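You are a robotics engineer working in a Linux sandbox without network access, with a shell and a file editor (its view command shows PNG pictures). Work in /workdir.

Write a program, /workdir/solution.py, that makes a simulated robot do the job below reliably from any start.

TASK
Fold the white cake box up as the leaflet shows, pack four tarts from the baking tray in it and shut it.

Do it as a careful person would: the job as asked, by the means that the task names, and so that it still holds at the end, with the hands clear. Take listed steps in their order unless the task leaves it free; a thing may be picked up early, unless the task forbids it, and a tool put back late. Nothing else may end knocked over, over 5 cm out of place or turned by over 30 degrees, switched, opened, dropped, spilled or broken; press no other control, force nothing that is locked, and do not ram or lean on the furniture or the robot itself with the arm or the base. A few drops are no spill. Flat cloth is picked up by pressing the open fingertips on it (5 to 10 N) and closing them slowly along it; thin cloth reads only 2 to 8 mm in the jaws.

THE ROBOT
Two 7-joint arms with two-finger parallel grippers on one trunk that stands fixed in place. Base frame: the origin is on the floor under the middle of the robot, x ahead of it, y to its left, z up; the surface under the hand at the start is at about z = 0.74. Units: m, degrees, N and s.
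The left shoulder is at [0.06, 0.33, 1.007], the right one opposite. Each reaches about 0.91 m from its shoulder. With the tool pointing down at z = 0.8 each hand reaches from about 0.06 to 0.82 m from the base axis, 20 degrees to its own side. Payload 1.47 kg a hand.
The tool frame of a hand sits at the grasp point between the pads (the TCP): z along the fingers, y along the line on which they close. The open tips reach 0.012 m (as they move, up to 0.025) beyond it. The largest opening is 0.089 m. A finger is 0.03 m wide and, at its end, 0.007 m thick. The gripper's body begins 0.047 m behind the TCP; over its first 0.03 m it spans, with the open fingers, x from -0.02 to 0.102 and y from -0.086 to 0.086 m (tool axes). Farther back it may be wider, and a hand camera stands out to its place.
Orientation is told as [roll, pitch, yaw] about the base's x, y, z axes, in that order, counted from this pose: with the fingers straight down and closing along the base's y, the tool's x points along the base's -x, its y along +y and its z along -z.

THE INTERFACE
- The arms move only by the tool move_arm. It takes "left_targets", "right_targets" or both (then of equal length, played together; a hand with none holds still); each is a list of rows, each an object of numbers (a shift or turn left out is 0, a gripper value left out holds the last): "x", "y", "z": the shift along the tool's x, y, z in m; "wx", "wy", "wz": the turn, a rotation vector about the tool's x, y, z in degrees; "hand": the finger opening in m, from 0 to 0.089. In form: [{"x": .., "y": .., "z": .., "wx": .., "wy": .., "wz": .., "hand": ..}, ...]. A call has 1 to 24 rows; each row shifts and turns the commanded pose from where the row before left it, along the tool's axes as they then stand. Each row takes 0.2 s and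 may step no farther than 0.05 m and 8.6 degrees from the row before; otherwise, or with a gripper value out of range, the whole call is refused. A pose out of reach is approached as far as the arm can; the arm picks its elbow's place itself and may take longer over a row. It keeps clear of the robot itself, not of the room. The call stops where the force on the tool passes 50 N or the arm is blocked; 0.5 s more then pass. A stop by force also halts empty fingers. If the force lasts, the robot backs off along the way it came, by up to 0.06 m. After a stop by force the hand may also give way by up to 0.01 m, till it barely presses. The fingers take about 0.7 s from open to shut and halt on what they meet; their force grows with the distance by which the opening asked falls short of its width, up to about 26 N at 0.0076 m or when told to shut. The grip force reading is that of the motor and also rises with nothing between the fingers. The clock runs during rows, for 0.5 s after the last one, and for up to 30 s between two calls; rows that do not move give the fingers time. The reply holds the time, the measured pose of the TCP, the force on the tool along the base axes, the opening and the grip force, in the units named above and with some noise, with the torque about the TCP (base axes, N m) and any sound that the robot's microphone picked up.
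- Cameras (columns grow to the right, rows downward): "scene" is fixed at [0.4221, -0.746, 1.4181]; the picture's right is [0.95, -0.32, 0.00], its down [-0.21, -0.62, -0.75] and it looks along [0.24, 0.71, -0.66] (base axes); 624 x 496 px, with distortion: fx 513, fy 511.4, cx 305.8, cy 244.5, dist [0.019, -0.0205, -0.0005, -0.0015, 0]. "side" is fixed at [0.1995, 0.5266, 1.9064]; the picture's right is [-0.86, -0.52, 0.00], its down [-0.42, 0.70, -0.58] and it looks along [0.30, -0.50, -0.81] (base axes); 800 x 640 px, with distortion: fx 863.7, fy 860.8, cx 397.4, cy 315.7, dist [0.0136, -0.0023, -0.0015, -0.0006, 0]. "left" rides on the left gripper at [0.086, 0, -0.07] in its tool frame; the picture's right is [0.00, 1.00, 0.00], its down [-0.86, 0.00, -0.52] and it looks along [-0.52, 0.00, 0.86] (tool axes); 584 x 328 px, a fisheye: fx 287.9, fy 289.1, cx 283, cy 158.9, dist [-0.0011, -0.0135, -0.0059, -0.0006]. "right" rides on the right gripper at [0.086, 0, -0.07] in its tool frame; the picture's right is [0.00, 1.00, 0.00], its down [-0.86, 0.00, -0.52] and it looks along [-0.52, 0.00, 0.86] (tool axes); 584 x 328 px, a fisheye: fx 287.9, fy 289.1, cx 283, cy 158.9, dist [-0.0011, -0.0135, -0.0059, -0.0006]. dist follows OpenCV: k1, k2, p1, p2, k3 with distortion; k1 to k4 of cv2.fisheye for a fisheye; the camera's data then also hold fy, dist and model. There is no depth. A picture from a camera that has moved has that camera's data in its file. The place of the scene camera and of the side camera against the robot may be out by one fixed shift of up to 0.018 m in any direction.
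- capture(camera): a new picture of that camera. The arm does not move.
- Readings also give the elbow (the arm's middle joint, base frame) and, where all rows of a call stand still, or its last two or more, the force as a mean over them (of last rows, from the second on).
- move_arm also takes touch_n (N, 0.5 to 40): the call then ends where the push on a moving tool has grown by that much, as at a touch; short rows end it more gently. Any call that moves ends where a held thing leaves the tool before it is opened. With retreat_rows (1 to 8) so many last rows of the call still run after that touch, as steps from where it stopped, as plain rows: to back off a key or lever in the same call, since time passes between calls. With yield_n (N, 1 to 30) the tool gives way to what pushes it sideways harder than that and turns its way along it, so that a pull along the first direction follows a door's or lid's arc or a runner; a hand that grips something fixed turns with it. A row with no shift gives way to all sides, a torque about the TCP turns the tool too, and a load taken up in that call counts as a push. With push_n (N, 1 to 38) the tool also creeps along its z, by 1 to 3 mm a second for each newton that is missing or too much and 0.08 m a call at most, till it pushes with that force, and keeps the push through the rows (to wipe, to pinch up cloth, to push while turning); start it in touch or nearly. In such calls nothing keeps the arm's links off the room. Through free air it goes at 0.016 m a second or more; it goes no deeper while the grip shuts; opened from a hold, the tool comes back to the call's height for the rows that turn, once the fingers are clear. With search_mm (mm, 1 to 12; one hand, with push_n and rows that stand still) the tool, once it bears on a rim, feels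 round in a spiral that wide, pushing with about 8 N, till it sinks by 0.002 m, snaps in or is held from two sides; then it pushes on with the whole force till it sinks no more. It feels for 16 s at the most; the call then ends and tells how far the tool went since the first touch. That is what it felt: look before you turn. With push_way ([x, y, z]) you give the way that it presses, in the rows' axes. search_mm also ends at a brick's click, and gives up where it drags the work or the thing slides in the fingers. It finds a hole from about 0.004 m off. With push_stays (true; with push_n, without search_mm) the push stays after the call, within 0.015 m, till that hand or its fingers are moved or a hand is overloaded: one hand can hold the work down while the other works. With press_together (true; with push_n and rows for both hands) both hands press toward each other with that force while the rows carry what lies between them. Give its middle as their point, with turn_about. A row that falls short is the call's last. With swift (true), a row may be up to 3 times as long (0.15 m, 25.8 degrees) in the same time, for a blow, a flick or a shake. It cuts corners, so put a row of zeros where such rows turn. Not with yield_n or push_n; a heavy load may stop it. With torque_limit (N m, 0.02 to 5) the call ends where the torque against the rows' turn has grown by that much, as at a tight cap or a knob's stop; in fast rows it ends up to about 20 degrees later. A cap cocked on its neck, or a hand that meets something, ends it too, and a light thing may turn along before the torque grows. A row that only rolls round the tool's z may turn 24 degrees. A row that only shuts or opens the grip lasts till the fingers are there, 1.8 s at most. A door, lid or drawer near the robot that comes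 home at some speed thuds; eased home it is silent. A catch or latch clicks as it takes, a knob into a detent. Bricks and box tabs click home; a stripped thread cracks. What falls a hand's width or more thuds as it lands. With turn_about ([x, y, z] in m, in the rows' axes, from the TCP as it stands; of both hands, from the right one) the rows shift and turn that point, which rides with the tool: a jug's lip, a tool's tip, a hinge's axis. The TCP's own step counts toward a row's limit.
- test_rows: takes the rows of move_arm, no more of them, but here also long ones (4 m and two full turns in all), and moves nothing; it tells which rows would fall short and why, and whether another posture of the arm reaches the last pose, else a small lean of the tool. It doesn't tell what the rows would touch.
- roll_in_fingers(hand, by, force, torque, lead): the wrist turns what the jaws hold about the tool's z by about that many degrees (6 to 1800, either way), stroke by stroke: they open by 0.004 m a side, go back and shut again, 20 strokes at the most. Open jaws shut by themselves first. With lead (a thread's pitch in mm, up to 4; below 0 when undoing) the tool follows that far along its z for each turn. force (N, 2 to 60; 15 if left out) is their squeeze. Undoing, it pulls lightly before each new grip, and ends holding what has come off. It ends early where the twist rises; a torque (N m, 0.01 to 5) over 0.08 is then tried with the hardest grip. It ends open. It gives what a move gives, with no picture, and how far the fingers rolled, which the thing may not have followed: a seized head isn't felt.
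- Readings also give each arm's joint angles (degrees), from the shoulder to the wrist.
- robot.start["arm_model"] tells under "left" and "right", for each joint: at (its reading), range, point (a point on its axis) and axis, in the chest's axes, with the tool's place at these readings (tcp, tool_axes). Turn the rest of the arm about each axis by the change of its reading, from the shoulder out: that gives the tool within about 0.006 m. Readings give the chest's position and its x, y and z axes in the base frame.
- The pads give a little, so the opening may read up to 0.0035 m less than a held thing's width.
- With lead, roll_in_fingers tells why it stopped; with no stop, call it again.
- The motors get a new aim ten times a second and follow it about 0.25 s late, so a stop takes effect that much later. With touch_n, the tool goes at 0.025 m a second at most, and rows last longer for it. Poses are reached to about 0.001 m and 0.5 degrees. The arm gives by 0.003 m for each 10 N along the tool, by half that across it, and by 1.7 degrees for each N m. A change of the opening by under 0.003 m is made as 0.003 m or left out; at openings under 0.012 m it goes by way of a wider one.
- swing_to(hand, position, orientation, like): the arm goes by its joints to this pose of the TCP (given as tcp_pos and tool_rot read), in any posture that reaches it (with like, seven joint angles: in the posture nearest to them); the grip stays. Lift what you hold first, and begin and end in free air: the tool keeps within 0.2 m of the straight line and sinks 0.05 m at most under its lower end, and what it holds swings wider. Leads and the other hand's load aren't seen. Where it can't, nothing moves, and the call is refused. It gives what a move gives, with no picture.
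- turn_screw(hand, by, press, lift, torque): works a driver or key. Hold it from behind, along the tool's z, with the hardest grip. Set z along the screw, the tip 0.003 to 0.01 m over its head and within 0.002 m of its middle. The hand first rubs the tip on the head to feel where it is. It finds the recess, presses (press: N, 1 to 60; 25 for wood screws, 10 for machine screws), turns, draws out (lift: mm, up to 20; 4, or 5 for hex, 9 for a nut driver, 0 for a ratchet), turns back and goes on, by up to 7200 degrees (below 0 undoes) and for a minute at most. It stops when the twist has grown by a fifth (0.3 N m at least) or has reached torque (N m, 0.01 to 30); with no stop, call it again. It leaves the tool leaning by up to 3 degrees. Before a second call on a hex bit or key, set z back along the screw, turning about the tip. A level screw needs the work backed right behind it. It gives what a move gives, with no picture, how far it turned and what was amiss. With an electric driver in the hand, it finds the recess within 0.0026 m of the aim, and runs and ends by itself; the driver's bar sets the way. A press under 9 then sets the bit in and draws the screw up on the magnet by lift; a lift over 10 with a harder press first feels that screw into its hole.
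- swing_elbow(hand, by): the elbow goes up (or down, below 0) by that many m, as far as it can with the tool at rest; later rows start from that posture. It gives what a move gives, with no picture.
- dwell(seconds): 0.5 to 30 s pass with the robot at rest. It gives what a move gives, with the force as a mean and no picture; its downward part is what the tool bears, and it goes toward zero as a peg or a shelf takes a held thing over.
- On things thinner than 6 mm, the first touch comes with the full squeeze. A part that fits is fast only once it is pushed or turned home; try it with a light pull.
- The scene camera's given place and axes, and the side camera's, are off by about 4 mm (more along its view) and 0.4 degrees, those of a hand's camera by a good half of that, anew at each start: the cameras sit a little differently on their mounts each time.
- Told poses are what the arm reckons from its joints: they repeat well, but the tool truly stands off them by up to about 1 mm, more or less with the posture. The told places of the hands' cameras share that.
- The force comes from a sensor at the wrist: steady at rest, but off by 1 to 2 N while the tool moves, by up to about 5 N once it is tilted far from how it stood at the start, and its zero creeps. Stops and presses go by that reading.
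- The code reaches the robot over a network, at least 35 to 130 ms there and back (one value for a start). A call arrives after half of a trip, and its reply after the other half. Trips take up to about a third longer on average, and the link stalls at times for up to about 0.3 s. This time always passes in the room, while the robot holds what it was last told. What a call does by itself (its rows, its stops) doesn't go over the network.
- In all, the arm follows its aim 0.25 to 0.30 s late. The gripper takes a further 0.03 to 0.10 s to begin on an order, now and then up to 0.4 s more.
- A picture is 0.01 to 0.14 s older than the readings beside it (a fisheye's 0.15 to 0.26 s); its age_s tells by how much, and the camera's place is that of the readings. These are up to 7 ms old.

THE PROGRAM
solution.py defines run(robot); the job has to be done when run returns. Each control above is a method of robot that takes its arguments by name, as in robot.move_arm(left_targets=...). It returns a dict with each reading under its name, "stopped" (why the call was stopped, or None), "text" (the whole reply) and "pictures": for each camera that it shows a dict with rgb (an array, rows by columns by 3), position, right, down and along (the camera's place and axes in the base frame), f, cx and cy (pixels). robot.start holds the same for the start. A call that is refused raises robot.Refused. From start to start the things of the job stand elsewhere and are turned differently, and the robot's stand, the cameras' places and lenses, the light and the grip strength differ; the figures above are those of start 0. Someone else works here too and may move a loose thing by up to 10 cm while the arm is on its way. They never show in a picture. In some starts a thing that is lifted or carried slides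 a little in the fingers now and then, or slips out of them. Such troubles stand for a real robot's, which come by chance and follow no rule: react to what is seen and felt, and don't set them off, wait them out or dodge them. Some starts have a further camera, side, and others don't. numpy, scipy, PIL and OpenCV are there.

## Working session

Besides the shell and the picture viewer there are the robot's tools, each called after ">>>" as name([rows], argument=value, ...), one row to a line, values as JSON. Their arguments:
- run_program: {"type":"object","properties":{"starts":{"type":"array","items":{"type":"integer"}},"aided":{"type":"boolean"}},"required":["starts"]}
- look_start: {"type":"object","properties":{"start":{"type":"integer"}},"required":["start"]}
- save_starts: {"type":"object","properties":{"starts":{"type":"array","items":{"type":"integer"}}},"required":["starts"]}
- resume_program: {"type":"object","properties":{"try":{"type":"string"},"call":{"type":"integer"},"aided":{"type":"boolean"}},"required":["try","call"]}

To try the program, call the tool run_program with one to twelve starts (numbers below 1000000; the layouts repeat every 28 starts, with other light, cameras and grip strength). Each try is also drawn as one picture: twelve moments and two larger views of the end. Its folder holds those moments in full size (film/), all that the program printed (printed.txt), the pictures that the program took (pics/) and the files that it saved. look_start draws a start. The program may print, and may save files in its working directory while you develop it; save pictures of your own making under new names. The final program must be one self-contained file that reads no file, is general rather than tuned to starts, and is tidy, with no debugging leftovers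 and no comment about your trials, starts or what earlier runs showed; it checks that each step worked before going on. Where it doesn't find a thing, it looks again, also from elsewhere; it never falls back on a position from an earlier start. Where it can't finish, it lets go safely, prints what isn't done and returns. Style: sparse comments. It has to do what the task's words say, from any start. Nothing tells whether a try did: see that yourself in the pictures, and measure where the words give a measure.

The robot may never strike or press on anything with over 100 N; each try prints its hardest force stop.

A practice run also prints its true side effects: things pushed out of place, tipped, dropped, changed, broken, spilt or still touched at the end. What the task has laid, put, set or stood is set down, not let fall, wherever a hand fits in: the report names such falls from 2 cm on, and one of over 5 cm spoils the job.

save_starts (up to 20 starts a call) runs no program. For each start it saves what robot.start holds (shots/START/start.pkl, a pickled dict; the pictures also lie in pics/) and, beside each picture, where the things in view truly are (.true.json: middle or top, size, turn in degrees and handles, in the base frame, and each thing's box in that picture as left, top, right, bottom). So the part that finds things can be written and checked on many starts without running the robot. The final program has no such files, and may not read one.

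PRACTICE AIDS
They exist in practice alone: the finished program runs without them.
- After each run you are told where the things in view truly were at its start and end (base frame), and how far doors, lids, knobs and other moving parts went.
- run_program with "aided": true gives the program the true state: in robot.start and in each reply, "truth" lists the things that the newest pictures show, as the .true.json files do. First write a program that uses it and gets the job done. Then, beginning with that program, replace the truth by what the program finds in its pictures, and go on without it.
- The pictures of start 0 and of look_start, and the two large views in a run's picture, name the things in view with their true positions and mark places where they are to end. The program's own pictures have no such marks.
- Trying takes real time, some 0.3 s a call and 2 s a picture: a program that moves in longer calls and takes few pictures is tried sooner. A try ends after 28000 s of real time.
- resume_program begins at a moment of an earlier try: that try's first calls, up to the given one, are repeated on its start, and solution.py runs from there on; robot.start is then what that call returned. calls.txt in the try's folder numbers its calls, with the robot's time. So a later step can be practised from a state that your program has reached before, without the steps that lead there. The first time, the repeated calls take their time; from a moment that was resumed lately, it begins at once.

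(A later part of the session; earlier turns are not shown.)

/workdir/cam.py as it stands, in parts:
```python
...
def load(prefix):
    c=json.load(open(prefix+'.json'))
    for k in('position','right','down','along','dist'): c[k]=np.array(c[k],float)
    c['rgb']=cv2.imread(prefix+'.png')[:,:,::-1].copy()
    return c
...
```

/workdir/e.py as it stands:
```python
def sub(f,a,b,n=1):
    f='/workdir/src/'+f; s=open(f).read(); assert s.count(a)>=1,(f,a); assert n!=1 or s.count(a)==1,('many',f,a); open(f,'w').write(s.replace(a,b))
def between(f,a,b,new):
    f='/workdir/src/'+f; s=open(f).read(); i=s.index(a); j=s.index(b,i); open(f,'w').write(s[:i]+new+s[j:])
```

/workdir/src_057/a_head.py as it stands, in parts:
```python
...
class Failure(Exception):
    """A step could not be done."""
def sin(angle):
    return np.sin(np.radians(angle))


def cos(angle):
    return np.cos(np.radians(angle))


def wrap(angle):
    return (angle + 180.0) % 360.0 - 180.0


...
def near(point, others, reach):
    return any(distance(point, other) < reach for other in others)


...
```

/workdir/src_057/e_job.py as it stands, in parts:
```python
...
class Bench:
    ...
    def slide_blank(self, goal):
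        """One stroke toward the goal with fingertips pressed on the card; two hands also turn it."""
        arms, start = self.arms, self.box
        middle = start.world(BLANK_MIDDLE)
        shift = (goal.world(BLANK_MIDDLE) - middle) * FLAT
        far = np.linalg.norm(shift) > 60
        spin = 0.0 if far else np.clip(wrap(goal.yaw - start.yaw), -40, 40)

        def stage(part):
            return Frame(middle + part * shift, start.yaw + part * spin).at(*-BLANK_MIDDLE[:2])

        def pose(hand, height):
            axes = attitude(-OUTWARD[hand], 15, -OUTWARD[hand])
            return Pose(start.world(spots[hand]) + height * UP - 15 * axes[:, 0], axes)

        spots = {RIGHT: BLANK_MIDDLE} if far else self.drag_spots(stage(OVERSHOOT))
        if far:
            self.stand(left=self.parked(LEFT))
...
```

View /workdir/runs/059_start3008/film.png

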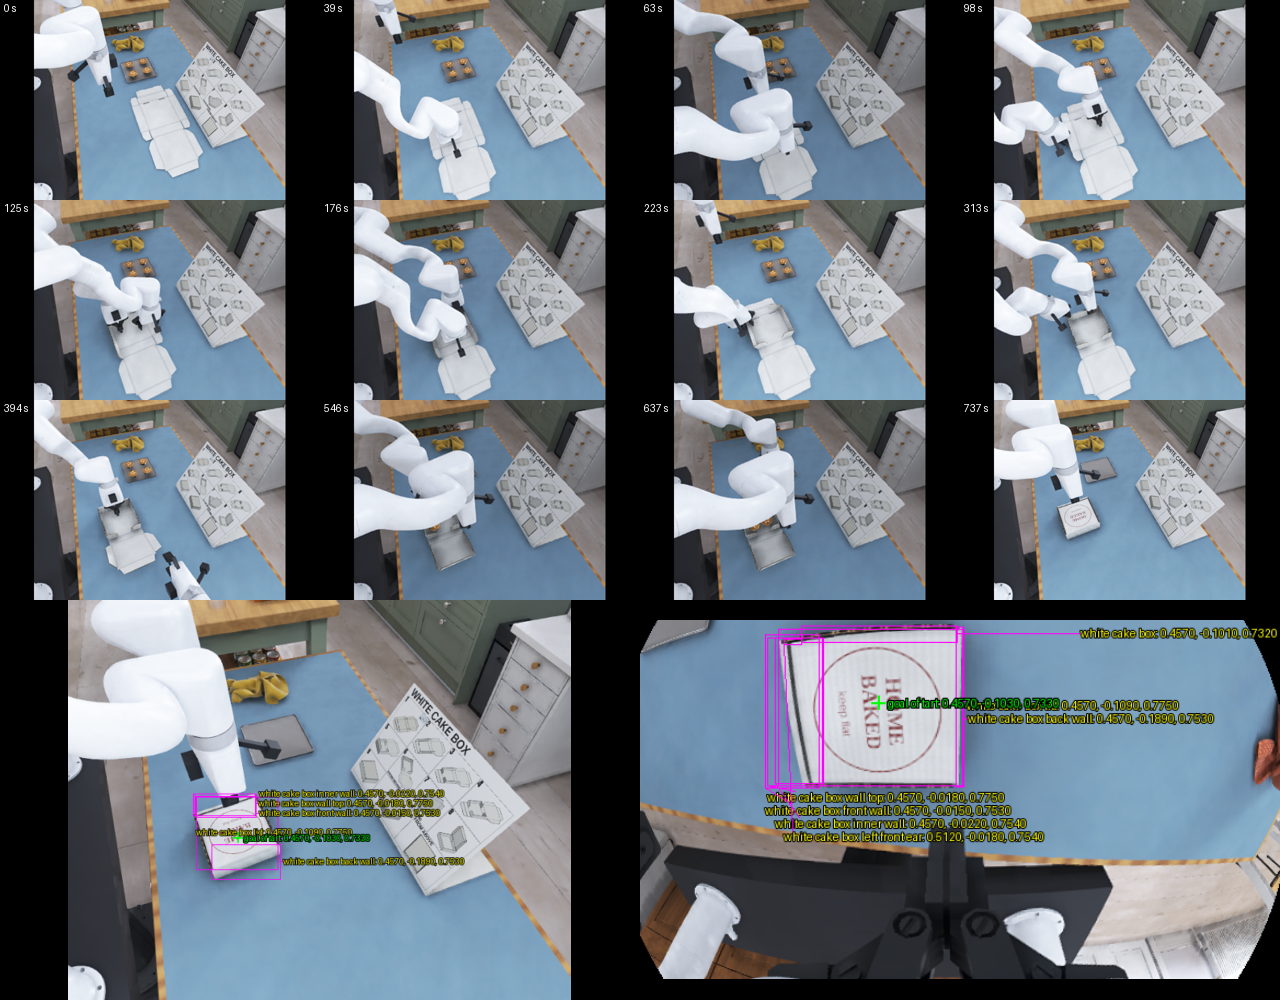

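```bash
cd /workdir; cp -r src src_059; ls; ls v | head -50; ls runs | grep -E "start39$|start123$|start1047$"; ls shots | wc -l
```

```text
L
M
O
__pycache__
cam.py
e.py
final_059.py
gap.py
lay.py
lay2.py
lib0.py
mk
mock.py
old_job.py
pics
runs
shots
solution.py
src
src_040
src_057
src_059
start0
t1.out
t1.py
t2.py
t3.py
t4.py
truth.py
tt.py
v
vt.py
a.jpg
cands.pkl
m.png
sc0.jpg
sc1.jpg
041_start39
188
```

```bash
cd /workdir && ls shots/39 shots/39/pics 2>/dev/null | head -30; cat M; cat lay2.py | head -40
```

```text
shots/39:
pics
start.pkl

shots/39/pics:
000_left.json
000_left.png
000_left.true.json
000_right.json
000_right.png
000_right.true.json
000_scene.json
000_scene.png
000_scene.true.json
000_side.json
000_side.png
000_side.true.json
#!/usr/bin/env python3
import sys,glob,cv2,numpy as np
d=sorted(glob.glob('/workdir/runs/*'))[-1]
a=sys.argv[1:]
if a and a[0].startswith('@'): d=glob.glob('/workdir/runs/'+a[0][1:]+'*')[0]; a=a[1:]
fs=[]
for n in a: fs+=sorted(glob.glob(f'{d}/pics/{n}*.png'))+sorted(glob.glob(f'{d}/{n}*.png'))
ims=[]
for f in fs:
    im=cv2.imread(f); s=584/im.shape[1]; im=cv2.resize(im,None,fx=s,fy=s); cv2.putText(im,f.split('/')[-1],(5,15),0,0.5,(0,0,255)); ims.append(im)
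n=2 if len(ims)<5 else 3
while len(ims)%n: ims.append(ims[-1]*0)
rows=[]
for i in range(0,len(ims),n):
    h=max(x.shape[0] for x in ims[i:i+n]); rows.append(np.hstack([np.pad(x,((0,h-x.shape[0]),(0,0),(0,0))) for x in ims[i:i+n]]))
cv2.imwrite('/workdir/v/m.png',np.vstack(rows))
import glob,json,os,sys,collections
D=collections.defaultdict(lambda:collections.defaultdict(list))
for s in sorted(int(x) for x in os.listdir('shots')):
    T={}
    for f in glob.glob(f'shots/{s}/pics/*.true.json'):
        for t in json.load(open(f))['things']: T[t['name']]=t
    b=T['white cake box']
    k=next((k for k in D[s%28] if abs(k[0]-b['centre'][0]*1000)<4 and abs(k[1]-b['centre'][1]*1000)<4),(round(b['centre'][0]*1000),round(b['centre'][1]*1000),b['yaw']))
    D[s%28][k].append((s,round(b['centre'][2]*1000)))
for l in sorted(D):
    if len(D[l])>1: print(l,dict(D[l]))
print(sum(len(v) for d in D.values() for v in d.values()))
```

View /workdir/runs/041_start39/film.png

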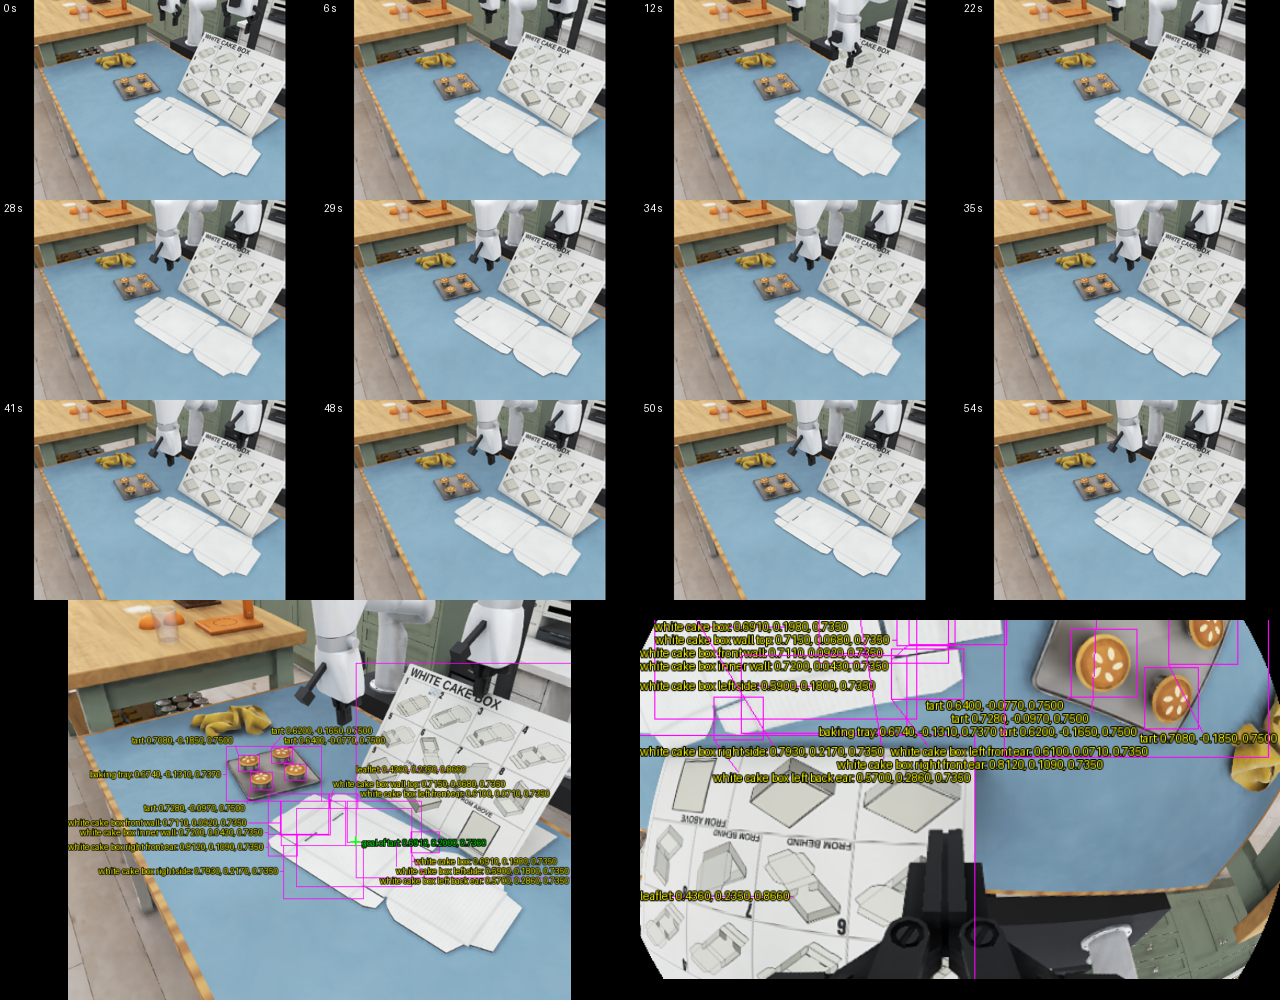

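```bash
cd /workdir && python3 lay2.py; python3 - <<'E'
import glob,json,os,numpy as np
res=[]
for s in sorted(int(x) for x in os.listdir('shots')):
    tarts=[];T={}
    for f in glob.glob(f'shots/{s}/pics/*.true.json'):
        for t in json.load(open(f))['things']:
            T[t['name']]=t
            if t['name']=='tart': tarts.append(np.array(t['centre'][:2])*1000)
    b=T['white cake box']; c=np.array(b['centre'][:2])*1000; y=np.radians(b['yaw'])
    m=c+62*np.array([-np.sin(y),np.cos(y)]); g=np.array([492,-242])
    res.append((round(min(np.linalg.norm(p-t) for p in np.linspace(m,g,12) for t in tarts)),s))
print(sorted(res)[:12])
print(T.get('leaflet'))
E
```

```text
2 {(611, -182, -172.0): [(2, 742), (30, 739), (1038, 733), (1066, 750), (1122, 732)], (663, -231, -172.0): [(1010, 745), (1094, 751)]}
9 {(714, -209, 159.0): [(9, 750), (37, 750), (1017, 746), (1101, 749), (1129, 749)], (669, -264, 159.0): [(1045, 731)], (660, -164, 159.0): [(1073, 751)]}
11 {(667, -175, -170.0): [(11, 744), (67, 745), (95, 746), (1019, 741), (1075, 750), (1103, 737), (1131, 747)], (691, 198, 10.0): [(39, 735), (123, 732), (1047, 732)]}
188
[(81, 39), (81, 123), (81, 1047), (284, 1070), (285, 6), (285, 1014), (285, 1042), (285, 1098), (285, 1126), (310, 25), (310, 53), (310, 1005)]
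None
```

```bash
cd /workdir && python3 - <<'E'
from e import *
sub('e_job.py',"""        spin = 0.0 if far else np.clip(wrap(goal.yaw - start.yaw), -40, 40)
""","""        spin = 0.0 if far else np.clip(wrap(goal.yaw - start.yaw), -40, 40)
        if any(near(point, self.tarts, 130) for point in np.linspace(middle, middle + shift, 10)):
            raise Failure('the baking tray lies in the way of the blank')
""")
E
./mk; python3 -c "print([ (s,s%28) for s in (3013,3014,3015,3016,3017,3018,3019,3020,3021,3022,3023)])"
```

```text
[(3013, 17), (3014, 18), (3015, 19), (3016, 20), (3017, 21), (3018, 22), (3019, 23), (3020, 24), (3021, 25), (3022, 26), (3023, 27)]
```

>>> run_program(starts=[39,3013,3014,3015,3016,3017,3018,3019,3020,3021,3022,3023], aided=true)

```text
start 39: the program ran to its end; ended at 42 s after 46 calls; force stops 0; side effects: none; picture: runs/060_start39/film.png
truly, at the start (base frame, m): white cake box middle [0.691, 0.198, 0.735], turned 10.0 degrees; tart middle [0.64, -0.077, 0.75], turned -113.0 degrees; white cake box inside top [0.691, 0.2, 0.736], turned 10.0 degrees; tart middle [0.708, -0.185, 0.75], turned -153.0 degrees; tart middle [0.728, -0.097, 0.75], turned 167.0 degrees; tart middle [0.62, -0.165, 0.75], turned -73.0 degrees; leaflet middle [0.437, 0.236, 0.866], turned 90.0 degrees; baking tray middle [0.674, -0.131, 0.737], turned 167.0 degrees; white cake box left back ear middle [0.57, 0.286, 0.735], turned to 0.0 degrees (shut 90.0, open 0.0); white cake box left side middle [0.59, 0.18, 0.735], turned to 0.0 degrees (shut 90.0, open 0.0); yellow napkin middle [0.621, -0.423, 0.749], its own corners [[0.731, -0.48, 0.737], [0.704, -0.39, 0.734], [0.575, -0.321, 0.736], [0.583, -0.477, 0.738]],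 33% lying open; white cake box left front ear middle [0.61, 0.071, 0.735], turned to -0.0 degrees (shut 90.0, open 0.0); white cake box left lid wing middle [0.56, 0.392, 0.735], turned to 0.0 degrees (shut 90.0, open 0.0); white cake box back wall middle [0.671, 0.305, 0.735], turned to -0.0 degrees (shut 90.0, open 0.0)
truly, at the end (base frame, m): white cake box middle [0.691, 0.198, 0.735], turned 10.0 degrees; tart middle [0.64, -0.077, 0.75], turned -113.0 degrees; white cake box inside top [0.691, 0.2, 0.736], turned 10.0 degrees; tart middle [0.708, -0.185, 0.75], turned -153.0 degrees; tart middle [0.728, -0.097, 0.75], turned 167.0 degrees; tart middle [0.62, -0.165, 0.75], turned -73.0 degrees; leaflet middle [0.437, 0.236, 0.866], turned 90.0 degrees; white cake box left side middle [0.59, 0.18, 0.735], turned to 0.0 degrees (shut 90.0, open 0.0); white cake box left back ear middle [0.57, 0.286, 0.735], turned to 0.0 degrees (shut 90.0, open 0.0); white cake box left front ear middle [0.61, 0.071, 0.735], turned to -0.0 degrees (shut 90.0, open 0.0); baking tray middle [0.674, -0.131, 0.737], turned 167.0 degrees; white cake box left lid wing middle [0.56, 0.392, 0.735], turned to 0.0 degrees (shut 90.0, open 0.0); white cake box back wall middle [0.671, 0.305, 0.735], turned to -0.0 degrees (shut 90.0, open 0.0); yellow napkin middle [0.621, -0.423, 0.749], its own corners [[0.731, -0.48, 0.737], [0.704, -0.39, 0.734], [0.575, -0.321, 0.736], [0.583, -0.477, 0.738]], 33% lying open; white cake box front wall middle [0.711, 0.092, 0.735], turned to -0.0 degrees (shut 90.0, open 0.0); white cake box wall top middle [0.715, 0.068, 0.735], turned to -0.0 degrees (shut 90.0, open 0.0)
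truly, parts that move: white cake box left back ear turns from 90 (shut) to 0 (open) degrees: 0 at the start, 0 to 0 on the way, 0 at the end; white cake box left side turns from 90 (shut) to 0 (open) degrees: 0 at the start, 0 to 0 on the way, 0 at the end; white cake box left front ear turns from 90 (shut) to 0 (open) degrees: -0 at the start, -0 to -0 on the way, -0 at the end; white cake box left lid wing turns from 90 (shut) to 0 (open) degrees: 0 at the start, 0 to 0 on the way, 0 at the end; white cake box back wall turns from 90 (shut) to 0 (open) degrees: -0 at the start, -0 to -0 on the way, -0 at the end; white cake box front wall turns from 90 (shut) to 0 (open) degrees: -0 at the start, -0 to -0 on the way, -0 at the end; white cake box wall top turns from 90 (shut) to 0 (open) degrees: -0 at the start, -0 to -0 on the way, -0 at the end; white cake box inner wall turns from 90 (shut) to 0 (open) degrees: 0 at the start, 0 to 0 on the way, 0 at the end

start 3013: the program ran to its end; ended at 672 s after 419 calls; force stops 0; side effects: none; picture: runs/060_start3013/film.png
truly, at the start (base frame, m): white cake box middle [0.69, -0.139, 0.743], turned 152.0 degrees; tart middle [0.651, 0.26, 0.759], turned -117.0 degrees; white cake box inside top [0.689, -0.141, 0.745], turned 152.0 degrees; tart middle [0.711, 0.148, 0.759], turned -157.0 degrees; tart middle [0.737, 0.234, 0.759], turned 163.0 degrees; tart middle [0.625, 0.174, 0.759], turned -77.0 degrees; white cake box right back ear middle [0.549, -0.186, 0.743], turned to 0.0 degrees (shut 90.0, open 0.0); white cake box right lid wing middle [0.506, -0.284, 0.743], turned to 0.0 degrees (shut 90.0, open 0.0); white cake box right side middle [0.599, -0.091, 0.743], turned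 to 0.0 degrees (shut 90.0, open 0.0); white cake box back wall middle [0.639, -0.235, 0.743], turned to -0.0 degrees (shut 90.0, open 0.0); white cake box lid middle [0.59, -0.326, 0.743], turned to 0.0 degrees (shut 90.0, open 0.0); white cake box lid flap middle [0.544, -0.412, 0.743], turned to 0.0 degrees (shut 90.0, open 0.0); white cake box left back ear middle [0.73, -0.283, 0.743], turned to 0.0 degrees (shut 90.0, open 0.0); white cake box left lid wing middle [0.671, -0.372, 0.743], turned to 0.0 degrees (shut 90.0, open 0.0); white cake box right front ear middle [0.651, 0.006, 0.743], turned to -0.0 degrees (shut 90.0, open 0.0); white cake box left side middle [0.781, -0.188, 0.743], turned to 0.0 degrees (shut 90.0, open 0.0)
truly, at the end (base frame, m): white cake box middle [0.457, -0.103, 0.743], turned 180.0 degrees; tart middle [0.423, -0.139, 0.758], turned -78.0 degrees; white cake box inside top [0.457, -0.105, 0.745], turned 180.0 degrees; tart middle [0.489, -0.14, 0.758], turned -158.0 degrees; tart middle [0.423, -0.071, 0.758], turned -117.0 degrees; tart middle [0.489, -0.073, 0.758], turned 163.0 degrees; white cake box wall top middle [0.457, -0.019, 0.787], turned to 88.5 degrees (shut 90.0, open 0.0); white cake box lid middle [0.457, -0.11, 0.786], turned to 93.0 degrees (shut 90.0, open 0.0); white cake box lid flap middle [0.457, -0.028, 0.769], turned to 86.4 degrees (shut 90.0, open 0.0); white cake box back wall middle [0.456, -0.191, 0.765], turned to 87.0 degrees (shut 90.0, open 0.0); white cake box front wall middle [0.457, -0.016, 0.765], turned to 89.3 degrees (shut 90.0, open 0.0); white cake box inner wall middle [0.457, -0.023, 0.766], turned to 90.6 degrees (shut 90.0, open 0.0); white cake box right back ear middle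 [0.399, -0.186, 0.765], turned to 89.3 degrees (shut 90.0, open 0.0); white cake box left back ear middle [0.514, -0.187, 0.765], turned to 89.3 degrees (shut 90.0, open 0.0); white cake box right front ear middle [0.402, -0.019, 0.765], turned to 89.5 degrees (shut 90.0, open 0.0); white cake box left front ear middle [0.512, -0.02, 0.765], turned to 89.5 degrees (shut 90.0, open 0.0)
truly, parts that move: white cake box right back ear turns from 90 (shut) to 0 (open) degrees: 0 at the start, -3.4 to 170.8 on the way, 89.3 at the end; white cake box right lid wing turns from 90 (shut) to 0 (open) degrees: 0 at the start, -0.2 to 172 on the way, 90.9 at the end; white cake box right side turns from 90 (shut) to 0 (open) degrees: 0 at the start, 0 to 136.2 on the way, 89.1 at the end; white cake box back wall turns from 90 (shut) to 0 (open) degrees: -0 at the start, -1.9 to 90.6 on the way, 87 at the end; white cake box lid turns from 90 (shut) to 0 (open) degrees: 0 at the start, -0.9 to 93 on the way, 93 at the end; white cake box lid flap turns from 90 (shut) to 0 (open) degrees: 0 at the start, -18.9 to 110.8 on the way, 86.4 at the end; white cake box left back ear turns from 90 (shut) to 0 (open) degrees: 0 at the start, -1.5 to 169.8 on the way, 89.3 at the end; white cake box left lid wing turns from 90 (shut) to 0 (open) degrees: 0 at the start, 0 to 172 on the way, 90.9 at the end

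start 3014: the program ran to its end; ended at 713 s after 436 calls; force stops 0; side effects: none; picture: runs/060_start3014/film.png
truly, at the start (base frame, m): white cake box middle [0.619, -0.133, 0.734], turned 146.0 degrees; tart middle [0.766, 0.197, 0.749], turned 126.0 degrees; white cake box inside top [0.618, -0.134, 0.735], turned 146.0 degrees; tart middle [0.64, 0.218, 0.749], turned -114.0 degrees; tart middle [0.693, 0.145, 0.749], turned 166.0 degrees; tart middle [0.713, 0.271, 0.749], turned -154.0 degrees; white cake box right back ear middle [0.474, -0.163, 0.734], turned to 0.0 degrees (shut 90.0, open 0.0); white cake box right side middle [0.534, -0.074, 0.734], turned to 0.0 degrees (shut 90.0, open 0.0); white cake box back wall middle [0.558, -0.222, 0.734], turned to -0.0 degrees (shut 90.0, open 0.0); white cake box right lid wing middle [0.421, -0.257, 0.734], turned to 0.0 degrees (shut 90.0, open 0.0); white cake box lid middle [0.5, -0.307, 0.734], turned to 0.0 degrees (shut 90.0, open 0.0); white cake box right front ear middle [0.597, 0.016, 0.734], turned to -0.0 degrees (shut 90.0, open 0.0); white cake box left back ear middle [0.643, -0.28, 0.734], turned to 0.0 degrees (shut 90.0, open 0.0); white cake box front wall middle [0.68, -0.043, 0.734], turned to -0.0 degrees (shut 90.0, open 0.0); white cake box left side middle [0.704, -0.191, 0.734], turned to 0.0 degrees (shut 90.0, open 0.0); white cake box wall top middle [0.695, -0.023, 0.734], turned to -0.0 degrees (shut 90.0, open 0.0)
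truly, at the end (base frame, m): white cake box middle [0.455, -0.105, 0.734], turned -180.0 degrees; tart middle [0.421, -0.14, 0.748], turned 166.0 degrees; white cake box inside top [0.455, -0.106, 0.735], turned -180.0 degrees; tart middle [0.487, -0.139, 0.748], turned -113.0 degrees; tart middle [0.422, -0.074, 0.748], turned -155.0 degrees; tart middle [0.489, -0.072, 0.748], turned -174.0 degrees; white cake box wall top middle [0.455, -0.021, 0.777], turned to 88.3 degrees (shut 90.0, open 0.0); white cake box lid middle [0.455, -0.112, 0.776], turned to 93.3 degrees (shut 90.0, open 0.0); white cake box lid flap middle [0.455, -0.029, 0.759], turned to 86.2 degrees (shut 90.0, open 0.0); white cake box back wall middle [0.455, -0.192, 0.755], turned to 87.1 degrees (shut 90.0, open 0.0); white cake box front wall middle [0.455, -0.018, 0.755], turned to 89.3 degrees (shut 90.0, open 0.0); white cake box inner wall middle [0.455, -0.025, 0.756], turned to 90.8 degrees (shut 90.0, open 0.0); white cake box right back ear middle [0.398, -0.188, 0.755], turned to 89.3 degrees (shut 90.0, open 0.0); white cake box left back ear middle [0.513, -0.188, 0.755], turned to 89.3 degrees (shut 90.0, open 0.0); white cake box right front ear middle [0.401, -0.021, 0.756], turned to 89.5 degrees (shut 90.0, open 0.0); white cake box left front ear middle [0.51, -0.021, 0.756], turned to 89.5 degrees (shut 90.0, open 0.0)
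truly, parts that move: white cake box right back ear turns from 90 (shut) to 0 (open) degrees: 0 at the start, -5.2 to 168.5 on the way, 89.3 at the end; white cake box right side turns from 90 (shut) to 0 (open) degrees: 0 at the start, 0 to 137.1 on the way, 89.1 at the end; white cake box back wall turns from 90 (shut) to 0 (open) degrees: -0 at the start, -2 to 90.6 on the way, 87.1 at the end; white cake box right lid wing turns from 90 (shut) to 0 (open) degrees: 0 at the start, 0 to 172 on the way, 91.9 at the end; white cake box lid turns from 90 (shut) to 0 (open) degrees: 0 at the start, -0.9 to 93.3 on the way, 93.3 at the end; white cake box right front ear turns from 90 (shut) to 0 (open) degrees: -0 at the start, -5.2 to 145.4 on the way, 89.5 at the end; white cake box left back ear turns from 90 (shut) to 0 (open) degrees: 0 at the start, 0 to 170.5 on the way, 89.3 at the end; white cake box front wall turns from 90 (shut) to 0 (open) degrees: -0 at the start, -0 to 90.6 on the way, 89.3 at the end

start 3015: the program ran to its end; ended at 659 s after 417 calls; force stops 0; side effects: none; picture: runs/060_start3015/film.png
truly, at the start (base frame, m): white cake box middle [0.661, -0.205, 0.743], turned 176.0 degrees; tart middle [0.635, 0.276, 0.759], turned -144.0 degrees; white cake box inside top [0.661, -0.207, 0.745], turned 176.0 degrees; tart middle [0.572, 0.212, 0.759], turned -104.0 degrees; tart middle [0.636, 0.149, 0.759], turned 176.0 degrees; tart middle [0.699, 0.214, 0.759], turned 136.0 degrees; white cake box right side middle [0.558, -0.198, 0.743], turned to 0.0 degrees (shut 90.0, open 0.0); white cake box right back ear middle [0.551, -0.305, 0.743], turned to 0.0 degrees (shut 90.0, open 0.0); white cake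 box right front ear middle [0.566, -0.088, 0.743], turned to -0.0 degrees (shut 90.0, open 0.0); baking tray middle [0.635, 0.213, 0.746], turned 136.0 degrees; white cake box back wall middle [0.654, -0.313, 0.743], turned to -0.0 degrees (shut 90.0, open 0.0); white cake box right lid wing middle [0.553, -0.412, 0.743], turned to 0.0 degrees (shut 90.0, open 0.0); white cake box front wall middle [0.668, -0.097, 0.743], turned to -0.0 degrees (shut 90.0, open 0.0); yellow napkin middle [0.615, 0.467, 0.758], its own corners [[0.498, 0.51, 0.746], [0.536, 0.423, 0.743], [0.674, 0.372, 0.745], [0.646, 0.526, 0.746]], 33% lying open; white cake box wall top middle [0.67, -0.072, 0.743], turned to -0.0 degrees (shut 90.0, open 0.0); white cake box inner wall middle [0.672, -0.048, 0.743], turned to 0.0 degrees (shut 90.0, open 0.0)
truly, at the end (base frame, m): white cake box middle [0.455, -0.104, 0.743], turned 180.0 degrees; tart middle [0.422, -0.139, 0.758], turned -106.0 degrees; white cake box inside top [0.455, -0.105, 0.745], turned 180.0 degrees; tart middle [0.487, -0.14, 0.758], turned 175.0 degrees; tart middle [0.423, -0.072, 0.758], turned -144.0 degrees; tart middle [0.489, -0.073, 0.758], turned 139.0 degrees; white cake box wall top middle [0.455, -0.02, 0.787], turned to 84.4 degrees (shut 90.0, open 0.0); white cake box lid middle [0.455, -0.111, 0.786], turned to 93.1 degrees (shut 90.0, open 0.0); white cake box lid flap middle [0.455, -0.029, 0.769], turned to 86.4 degrees (shut 90.0, open 0.0); white cake box back wall middle [0.454, -0.192, 0.765], turned to 87.1 degrees (shut 90.0, open 0.0); white cake box inner wall middle [0.455, -0.024, 0.766], turned to 94.6 degrees (shut 90.0, open 0.0); white cake box front wall middle [0.455, -0.017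, 0.765], turned to 89.3 degrees (shut 90.0, open 0.0); white cake box right front ear middle [0.4, -0.02, 0.765], turned to 89.5 degrees (shut 90.0, open 0.0); white cake box right back ear middle [0.397, -0.187, 0.765], turned to 89.4 degrees (shut 90.0, open 0.0); white cake box left front ear middle [0.51, -0.021, 0.765], turned to 89.5 degrees (shut 90.0, open 0.0); white cake box left back ear middle [0.512, -0.187, 0.765], turned to 89.4 degrees (shut 90.0, open 0.0)
truly, parts that move: white cake box right side turns from 90 (shut) to 0 (open) degrees: 0 at the start, 0 to 137.8 on the way, 89 at the end; white cake box right back ear turns from 90 (shut) to 0 (open) degrees: 0 at the start, -6.8 to 170.7 on the way, 89.4 at the end; white cake box right front ear turns from 90 (shut) to 0 (open) degrees: -0 at the start, -6.8 to 146.8 on the way, 89.5 at the end; white cake box back wall turns from 90 (shut) to 0 (open) degrees: -0 at the start, -2.3 to 90.6 on the way, 87.1 at the end; white cake box right lid wing turns from 90 (shut) to 0 (open) degrees: 0 at the start, 0 to 172 on the way, 91.4 at the end; white cake box front wall turns from 90 (shut) to 0 (open) degrees: -0 at the start, -0 to 90.8 on the way, 89.3 at the end; white cake box wall top turns from 90 (shut) to 0 (open) degrees: -0 at the start, -0 to 88.3 on the way, 84.4 at the end; white cake box inner wall turns from 90 (shut) to 0 (open) degrees: 0 at the start, 0 to 108.9 on the way, 94.6 at the end

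start 3016: the program ran to its end; ended at 696 s after 420 calls; force stops 0; side effects: none; picture: runs/060_start3016/film.png
truly, at the start (base frame, m): white cake box middle [0.631, -0.171, 0.736], turned -163.0 degrees; tart middle [0.64, 0.098, 0.751], turned -17.0 degrees; white cake box inside top [0.632, -0.172, 0.738], turned -163.0 degrees; tart middle [0.726, 0.071, 0.751], turned 63.0 degrees; tart middle [0.753, 0.157, 0.751], turned 103.0 degrees; tart middle [0.667, 0.184, 0.751], turned 23.0 degrees; white cake box right front ear middle [0.501, -0.095, 0.736], turned to -0.0 degrees (shut 90.0, open 0.0); white cake box right side middle [0.533, -0.201, 0.736], turned to 0.0 degrees (shut 90.0, open 0.0); white cake box front wall middle [0.6, -0.067, 0.736], turned to -0.0 degrees (shut 90.0, open 0.0); white cake box wall top middle [0.592, -0.043, 0.736], turned to -0.0 degrees (shut 90.0, open 0.0); white cake box inner wall middle [0.585, -0.02, 0.736], turned to 0.0 degrees (shut 90.0, open 0.0); white cake box right back ear middle [0.564, -0.303, 0.736], turned to 0.0 degrees (shut 90.0, open 0.0); yellow napkin middle [0.654, 0.419, 0.75], its own corners [[0.538, 0.463, 0.739], [0.575, 0.376, 0.735], [0.712, 0.323, 0.737], [0.686, 0.477, 0.739]], 33% lying open; baking tray middle [0.697, 0.127, 0.739], turned -17.0 degrees; white cake box back wall middle [0.663, -0.274, 0.736], turned to -0.0 degrees (shut 90.0, open 0.0); white cake box left front ear middle [0.698, -0.035, 0.736], turned to -0.0 degrees (shut 90.0, open 0.0)
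truly, at the end (base frame, m): white cake box middle [0.455, -0.105, 0.736], turned 180.0 degrees; tart middle [0.421, -0.14, 0.75], turned -18.0 degrees; white cake box inside top [0.455, -0.106, 0.738], turned 180.0 degrees; tart middle [0.485, -0.14, 0.75], turned 22.0 degrees; tart middle [0.42, -0.073, 0.75], turned 121.0 degrees; tart middle [0.486, -0.073, 0.75], turned 162.0 degrees; white cake box wall top middle [0.455, -0.021, 0.779], turned to 88.5 degrees (shut 90.0, open 0.0); white cake box lid middle [0.455, -0.112, 0.779], turned to 93.3 degrees (shut 90.0, open 0.0); white cake box lid flap middle [0.455, -0.029, 0.761], turned to 86.2 degrees (shut 90.0, open 0.0); white cake box back wall middle [0.454, -0.192, 0.758], turned to 87.1 degrees (shut 90.0, open 0.0); white cake box front wall middle [0.455, -0.018, 0.758], turned to 89.3 degrees (shut 90.0, open 0.0); white cake box inner wall middle [0.455, -0.025, 0.758], turned to 90.6 degrees (shut 90.0, open 0.0); white cake box left front ear middle [0.51, -0.021, 0.758], turned to 89.5 degrees (shut 90.0, open 0.0); white cake box left back ear middle [0.512, -0.188, 0.758], turned to 89.3 degrees (shut 90.0, open 0.0); white cake box right front ear middle [0.401, -0.021, 0.758], turned to 89.5 degrees (shut 90.0, open 0.0); white cake box right back ear middle [0.397, -0.188, 0.758], turned to 89.3 degrees (shut 90.0, open 0.0)
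truly, parts that move: white cake box right front ear turns from 90 (shut) to 0 (open) degrees: -0 at the start, -6.6 to 147.1 on the way, 89.5 at the end; white cake box right side turns from 90 (shut) to 0 (open) degrees: 0 at the start, 0 to 137.8 on the way, 89.1 at the end; white cake box front wall turns from 90 (shut) to 0 (open) degrees: -0 at the start, -0 to 90.6 on the way, 89.3 at the end; white cake box wall top turns from 90 (shut) to 0 (open) degrees: -0 at the start, -0 to 98.3 on the way, 88.5 at the end; white cake box inner wall turns from 90 (shut) to 0 (open) degrees: 0 at the start, 0 to 108.2 on the way, 90.6 at the end; white cake box right back ear turns from 90 (shut) to 0 (open) degrees: 0 at the start, -6.6 to 169.3 on the way, 89.3 at the end; white cake box back wall turns from 90 (shut) to 0 (open) degrees: -0 at the start, -2.1 to 90.6 on the way, 87.1 at the end; white cake box left front ear turns from 90 (shut) to 0 (open) degrees: -0 at the start, -0.2 to 146.8 on the way, 89.5 at the end

start 3017: the program ran to its end; ended at 742 s after 480 calls; force stops 0; side effects: none; picture: runs/060_start3017/film.png
truly, at the start (base frame, m): white cake box middle [0.653, -0.21, 0.75], turned 52.0 degrees; tart middle [0.705, 0.224, 0.766], turned 169.0 degrees; white cake box inside top [0.651, -0.209, 0.752], turned 52.0 degrees; tart middle [0.687, 0.136, 0.766], turned -151.0 degrees; tart middle [0.599, 0.153, 0.766], turned -71.0 degrees; tart middle [0.616, 0.242, 0.766], turned -111.0 degrees; white cake box left lid wing middle [0.426, -0.152, 0.75], turned to 0.0 degrees (shut 90.0, open 0.0); white cake box lid middle [0.486, -0.08, 0.75], turned to 0.0 degrees (shut 90.0, open 0.0); white cake box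 left back ear middle [0.505, -0.225, 0.75], turned to 0.0 degrees (shut 90.0, open 0.0); white cake box back wall middle [0.568, -0.143, 0.75], turned to -0.0 degrees (shut 90.0, open 0.0); white cake box lid flap middle [0.409, -0.019, 0.75], turned to 0.0 degrees (shut 90.0, open 0.0); white cake box right lid wing middle [0.542, -0.004, 0.75], turned to 0.0 degrees (shut 90.0, open 0.0); white cake box left side middle [0.589, -0.291, 0.75], turned to 0.0 degrees (shut 90.0, open 0.0); white cake box right back ear middle [0.632, -0.063, 0.75], turned to 0.0 degrees (shut 90.0, open 0.0); white cake box right side middle [0.716, -0.129, 0.75], turned to 0.0 degrees (shut 90.0, open 0.0); baking tray middle [0.652, 0.189, 0.753], turned 169.0 degrees
truly, at the end (base frame, m): white cake box middle [0.457, -0.103, 0.75], turned 180.0 degrees; white cake box inside top [0.457, -0.105, 0.752], turned 180.0 degrees; tart middle [0.489, -0.139, 0.765], turned -152.0 degrees; tart middle [0.425, -0.072, 0.765], turned -110.0 degrees; tart middle [0.491, -0.073, 0.765], turned 174.0 degrees; white cake box wall top middle [0.457, -0.019, 0.793], turned to 90.7 degrees (shut 90.0, open 0.0); white cake box lid middle [0.457, -0.11, 0.793], turned to 93.1 degrees (shut 90.0, open 0.0); white cake box lid flap middle [0.457, -0.028, 0.776], turned to 86.3 degrees (shut 90.0, open 0.0); white cake box back wall middle [0.456, -0.191, 0.772], turned to 87.1 degrees (shut 90.0, open 0.0); white cake box front wall middle [0.457, -0.016, 0.772], turned to 89.3 degrees (shut 90.0, open 0.0); white cake box inner wall middle [0.457, -0.023, 0.772], turned to 88.4 degrees (shut 90.0, open 0.0); white cake box right back ear middle [0.399, -0.186, 0.772], turned to 89.3 degrees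 (shut 90.0, open 0.0); white cake box left front ear middle [0.511, -0.02, 0.772], turned to 89.5 degrees (shut 90.0, open 0.0); white cake box left back ear middle [0.514, -0.187, 0.772], turned to 89.3 degrees (shut 90.0, open 0.0); white cake box right front ear middle [0.402, -0.019, 0.772], turned to 89.5 degrees (shut 90.0, open 0.0); white cake box right lid wing middle [0.38, -0.107, 0.777], turned to 90.1 degrees (shut 90.0, open 0.0)
truly, parts that move: white cake box left lid wing turns from 90 (shut) to 0 (open) degrees: 0 at the start, -0.1 to 172 on the way, 91.4 at the end; white cake box lid turns from 90 (shut) to 0 (open) degrees: 0 at the start, -0.9 to 93.2 on the way, 93.1 at the end; white cake box left back ear turns from 90 (shut) to 0 (open) degrees: 0 at the start, -0.8 to 169.4 on the way, 89.3 at the end; white cake box back wall turns from 90 (shut) to 0 (open) degrees: -0 at the start, -1.8 to 90.6 on the way, 87.1 at the end; white cake box lid flap turns from 90 (shut) to 0 (open) degrees: 0 at the start, -6.8 to 110.5 on the way, 86.3 at the end; white cake box right lid wing turns from 90 (shut) to 0 (open) degrees: 0 at the start, 0 to 172 on the way, 90.1 at the end; white cake box left side turns from 90 (shut) to 0 (open) degrees: 0 at the start, 0 to 134.6 on the way, 89.4 at the end; white cake box right back ear turns from 90 (shut) to 0 (open) degrees: 0 at the start, -4.3 to 169.3 on the way, 89.3 at the end

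start 3018: the program ran to its end; ended at 652 s after 412 calls; force stops 0; side effects: none; picture: runs/060_start3018/film.png
truly, at the start (base frame, m): white cake box middle [0.609, -0.195, 0.734], turned -176.0 degrees; tart middle [0.564, 0.132, 0.75], turned -54.0 degrees; white cake box inside top [0.609, -0.197, 0.736], turned -176.0 degrees; tart middle [0.69, 0.111, 0.75], turned 66.0 degrees; tart middle [0.637, 0.185, 0.75], turned -14.0 degrees; tart middle [0.616, 0.059, 0.75], turned 26.0 degrees; white cake box right side middle [0.506, -0.203, 0.734], turned to 0.0 degrees (shut 90.0, open 0.0); white cake box right front ear middle [0.497, -0.093, 0.734], turned to -0.0 degrees (shut 90.0, open 0.0); white cake box right back ear middle [0.514, -0.311, 0.734], turned to 0.0 degrees (shut 90.0, open 0.0); baking tray middle [0.627, 0.122, 0.737], turned -54.0 degrees; white cake box front wall middle [0.6, -0.087, 0.734], turned to -0.0 degrees (shut 90.0, open 0.0); white cake box wall top middle [0.598, -0.063, 0.734], turned to -0.0 degrees (shut 90.0, open 0.0); white cake box back wall middle [0.617, -0.303, 0.734], turned to -0.0 degrees (shut 90.0, open 0.0); white cake box inner wall middle [0.596, -0.038, 0.734], turned to 0.0 degrees (shut 90.0, open 0.0); white cake box right lid wing middle [0.532, -0.416, 0.734], turned to 0.0 degrees (shut 90.0, open 0.0); white cake box left side middle [0.711, -0.187, 0.734], turned to 0.0 degrees (shut 90.0, open 0.0)
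truly, at the end (base frame, m): white cake box middle [0.456, -0.107, 0.734], turned 180.0 degrees; tart middle [0.423, -0.142, 0.749], turned -56.0 degrees; white cake box inside top [0.456, -0.108, 0.736], turned 180.0 degrees; tart middle [0.489, -0.143, 0.749], turned 25.0 degrees; tart middle [0.424, -0.077, 0.749], turned -14.0 degrees; tart middle [0.488, -0.076, 0.749], turned 67.0 degrees; white cake box wall top middle [0.457, -0.023, 0.778], turned to 87.1 degrees (shut 90.0, open 0.0); white cake box lid middle [0.456, -0.114, 0.777], turned to 93.3 degrees (shut 90.0, open 0.0); white cake box lid flap middle [0.457, -0.031, 0.759], turned to 86.2 degrees (shut 90.0, open 0.0); white cake box back wall middle [0.455, -0.194, 0.756], turned to 87.1 degrees (shut 90.0, open 0.0); white cake box front wall middle [0.457, -0.02, 0.756], turned to 89.3 degrees (shut 90.0, open 0.0); white cake box inner wall middle [0.457, -0.027, 0.756], turned to 91.9 degrees (shut 90.0, open 0.0); white cake box right back ear middle [0.398, -0.19, 0.756], turned to 89.3 degrees (shut 90.0, open 0.0); white cake box left back ear middle [0.513, -0.191, 0.756], turned to 89.3 degrees (shut 90.0, open 0.0); white cake box right front ear middle [0.402, -0.023, 0.756], turned to 89.5 degrees (shut 90.0, open 0.0); white cake box left front ear middle [0.511, -0.024, 0.756], turned to 89.5 degrees (shut 90.0, open 0.0)
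truly, parts that move: white cake box right side turns from 90 (shut) to 0 (open) degrees: 0 at the start, 0 to 138 on the way, 89 at the end; white cake box right front ear turns from 90 (shut) to 0 (open) degrees: -0 at the start, -7.1 to 148.2 on the way, 89.5 at the end; white cake box right back ear turns from 90 (shut) to 0 (open) degrees: 0 at the start, -7 to 169.8 on the way, 89.3 at the end; white cake box front wall turns from 90 (shut) to 0 (open) degrees: -0 at the start, -0 to 90.6 on the way, 89.3 at the end; white cake box wall top turns from 90 (shut) to 0 (open) degrees: -0 at the start, -0 to 89.5 on the way, 87.1 at the end; white cake box back wall turns from 90 (shut) to 0 (open) degrees: -0 at the start, -2 to 90.6 on the way, 87.1 at the end; white cake box inner wall turns from 90 (shut) to 0 (open) degrees: 0 at the start, 0 to 109.1 on the way, 91.9 at the end; white cake box right lid wing turns from 90 (shut) to 0 (open) degrees: 0 at the start, 0 to 172 on the way, 91 at the end

start 3019: the program ran to its end; ended at 639 s after 413 calls; force stops 0; side effects: none; picture: runs/060_start3019/film.png
truly, at the start (base frame, m): white cake box middle [0.624, -0.262, 0.737], turned 170.0 degrees; tart middle [0.582, 0.162, 0.752], turned -99.0 degrees; white cake box inside top [0.623, -0.263, 0.738], turned 170.0 degrees; tart middle [0.584, 0.072, 0.752], turned -59.0 degrees; tart middle [0.674, 0.074, 0.752], turned -139.0 degrees; tart middle [0.672, 0.164, 0.752], turned -179.0 degrees; white cake box right front ear middle [0.542, -0.135, 0.737], turned to -0.0 degrees (shut 90.0, open 0.0); white cake box right side middle [0.522, -0.243, 0.737], turned to 0.0 degrees (shut 90.0, open 0.0); white cake box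 front wall middle [0.643, -0.155, 0.737], turned to -0.0 degrees (shut 90.0, open 0.0); white cake box wall top middle [0.647, -0.13, 0.737], turned to -0.0 degrees (shut 90.0, open 0.0); baking tray middle [0.628, 0.118, 0.739], turned -179.0 degrees; white cake box right back ear middle [0.503, -0.349, 0.737], turned to 0.0 degrees (shut 90.0, open 0.0); white cake box inner wall middle [0.651, -0.106, 0.737], turned to 0.0 degrees (shut 90.0, open 0.0); yellow napkin middle [0.618, 0.376, 0.751], its own corners [[0.502, 0.42, 0.739], [0.538, 0.333, 0.736], [0.675, 0.28, 0.738], [0.649, 0.434, 0.74]], 33% lying open; white cake box back wall middle [0.604, -0.368, 0.737], turned to -0.0 degrees (shut 90.0, open 0.0); white cake box left front ear middle [0.744, -0.171, 0.737], turned to -0.0 degrees (shut 90.0, open 0.0)
truly, at the end (base frame, m): white cake box middle [0.457, -0.103, 0.737], turned 180.0 degrees; tart middle [0.425, -0.138, 0.751], turned -59.0 degrees; white cake box inside top [0.457, -0.104, 0.738], turned 180.0 degrees; tart middle [0.491, -0.14, 0.751], turned -99.0 degrees; tart middle [0.425, -0.071, 0.751], turned -138.0 degrees; tart middle [0.49, -0.073, 0.751], turned -179.0 degrees; white cake box wall top middle [0.457, -0.019, 0.78], turned to 88.2 degrees (shut 90.0, open 0.0); white cake box lid middle [0.457, -0.11, 0.779], turned to 93.1 degrees (shut 90.0, open 0.0); white cake box lid flap middle [0.457, -0.027, 0.762], turned to 86.3 degrees (shut 90.0, open 0.0); white cake box back wall middle [0.457, -0.19, 0.758], turned to 87.1 degrees (shut 90.0, open 0.0); white cake box front wall middle [0.457, -0.016, 0.758], turned to 89.3 degrees (shut 90.0, open 0.0); white cake box inner wall middle [0.457, -0.023, 0.759],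 turned to 90.9 degrees (shut 90.0, open 0.0); white cake box right back ear middle [0.399, -0.186, 0.758], turned to 89.3 degrees (shut 90.0, open 0.0); white cake box left back ear middle [0.514, -0.186, 0.758], turned to 89.3 degrees (shut 90.0, open 0.0); white cake box left front ear middle [0.512, -0.019, 0.759], turned to 89.5 degrees (shut 90.0, open 0.0); white cake box right front ear middle [0.403, -0.019, 0.759], turned to 89.5 degrees (shut 90.0, open 0.0)
truly, parts that move: white cake box right front ear turns from 90 (shut) to 0 (open) degrees: -0 at the start, -5.8 to 145.4 on the way, 89.5 at the end; white cake box right side turns from 90 (shut) to 0 (open) degrees: 0 at the start, 0 to 137.4 on the way, 89 at the end; white cake box front wall turns from 90 (shut) to 0 (open) degrees: -0 at the start, -0 to 90.6 on the way, 89.3 at the end; white cake box wall top turns from 90 (shut) to 0 (open) degrees: -0 at the start, -0.1 to 98.4 on the way, 88.2 at the end; white cake box right back ear turns from 90 (shut) to 0 (open) degrees: 0 at the start, -5.8 to 171.5 on the way, 89.3 at the end; white cake box inner wall turns from 90 (shut) to 0 (open) degrees: 0 at the start, 0 to 108.4 on the way, 90.9 at the end; white cake box back wall turns from 90 (shut) to 0 (open) degrees: -0 at the start, -2.1 to 90.6 on the way, 87.1 at the end; white cake box left front ear turns from 90 (shut) to 0 (open) degrees: -0 at the start, -0.4 to 144.4 on the way, 89.5 at the end

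start 3020: the program ran to its end; ended at 710 s after 426 calls; force stops 0; side effects: none; picture: runs/060_start3020/film.png
truly, at the start (base frame, m): white cake box middle [0.68, -0.206, 0.738], turned 163.0 degrees; tart middle [0.652, 0.077, 0.753], turned 134.0 degrees; white cake box inside top [0.679, -0.208, 0.739], turned 163.0 degrees; tart middle [0.741, 0.084, 0.753], turned 94.0 degrees; tart middle [0.645, 0.167, 0.753], turned -146.0 degrees; tart middle [0.734, 0.174, 0.753], turned 174.0 degrees; white cake box right back ear middle [0.549, -0.278, 0.738], turned to 0.0 degrees (shut 90.0, open 0.0); white cake box right side middle [0.581, -0.175, 0.738], turned to 0.0 degrees (shut 90.0, open 0.0); white cake box right lid wing middle [0.526, -0.383, 0.738], turned to 0.0 degrees (shut 90.0, open 0.0); white cake box back wall middle [0.647, -0.31, 0.738], turned to -0.0 degrees (shut 90.0, open 0.0); white cake box right front ear middle [0.614, -0.07, 0.738], turned to -0.0 degrees (shut 90.0, open 0.0); white cake box lid middle [0.616, -0.408, 0.738], turned to 0.0 degrees (shut 90.0, open 0.0); white cake box front wall middle [0.712, -0.103, 0.738], turned to -0.0 degrees (shut 90.0, open 0.0); white cake box wall top middle [0.72, -0.079, 0.738], turned to -0.0 degrees (shut 90.0, open 0.0); white cake box left back ear middle [0.746, -0.34, 0.738], turned to 0.0 degrees (shut 90.0, open 0.0); white cake box inner wall middle [0.727, -0.056, 0.738], turned to 0.0 degrees (shut 90.0, open 0.0)
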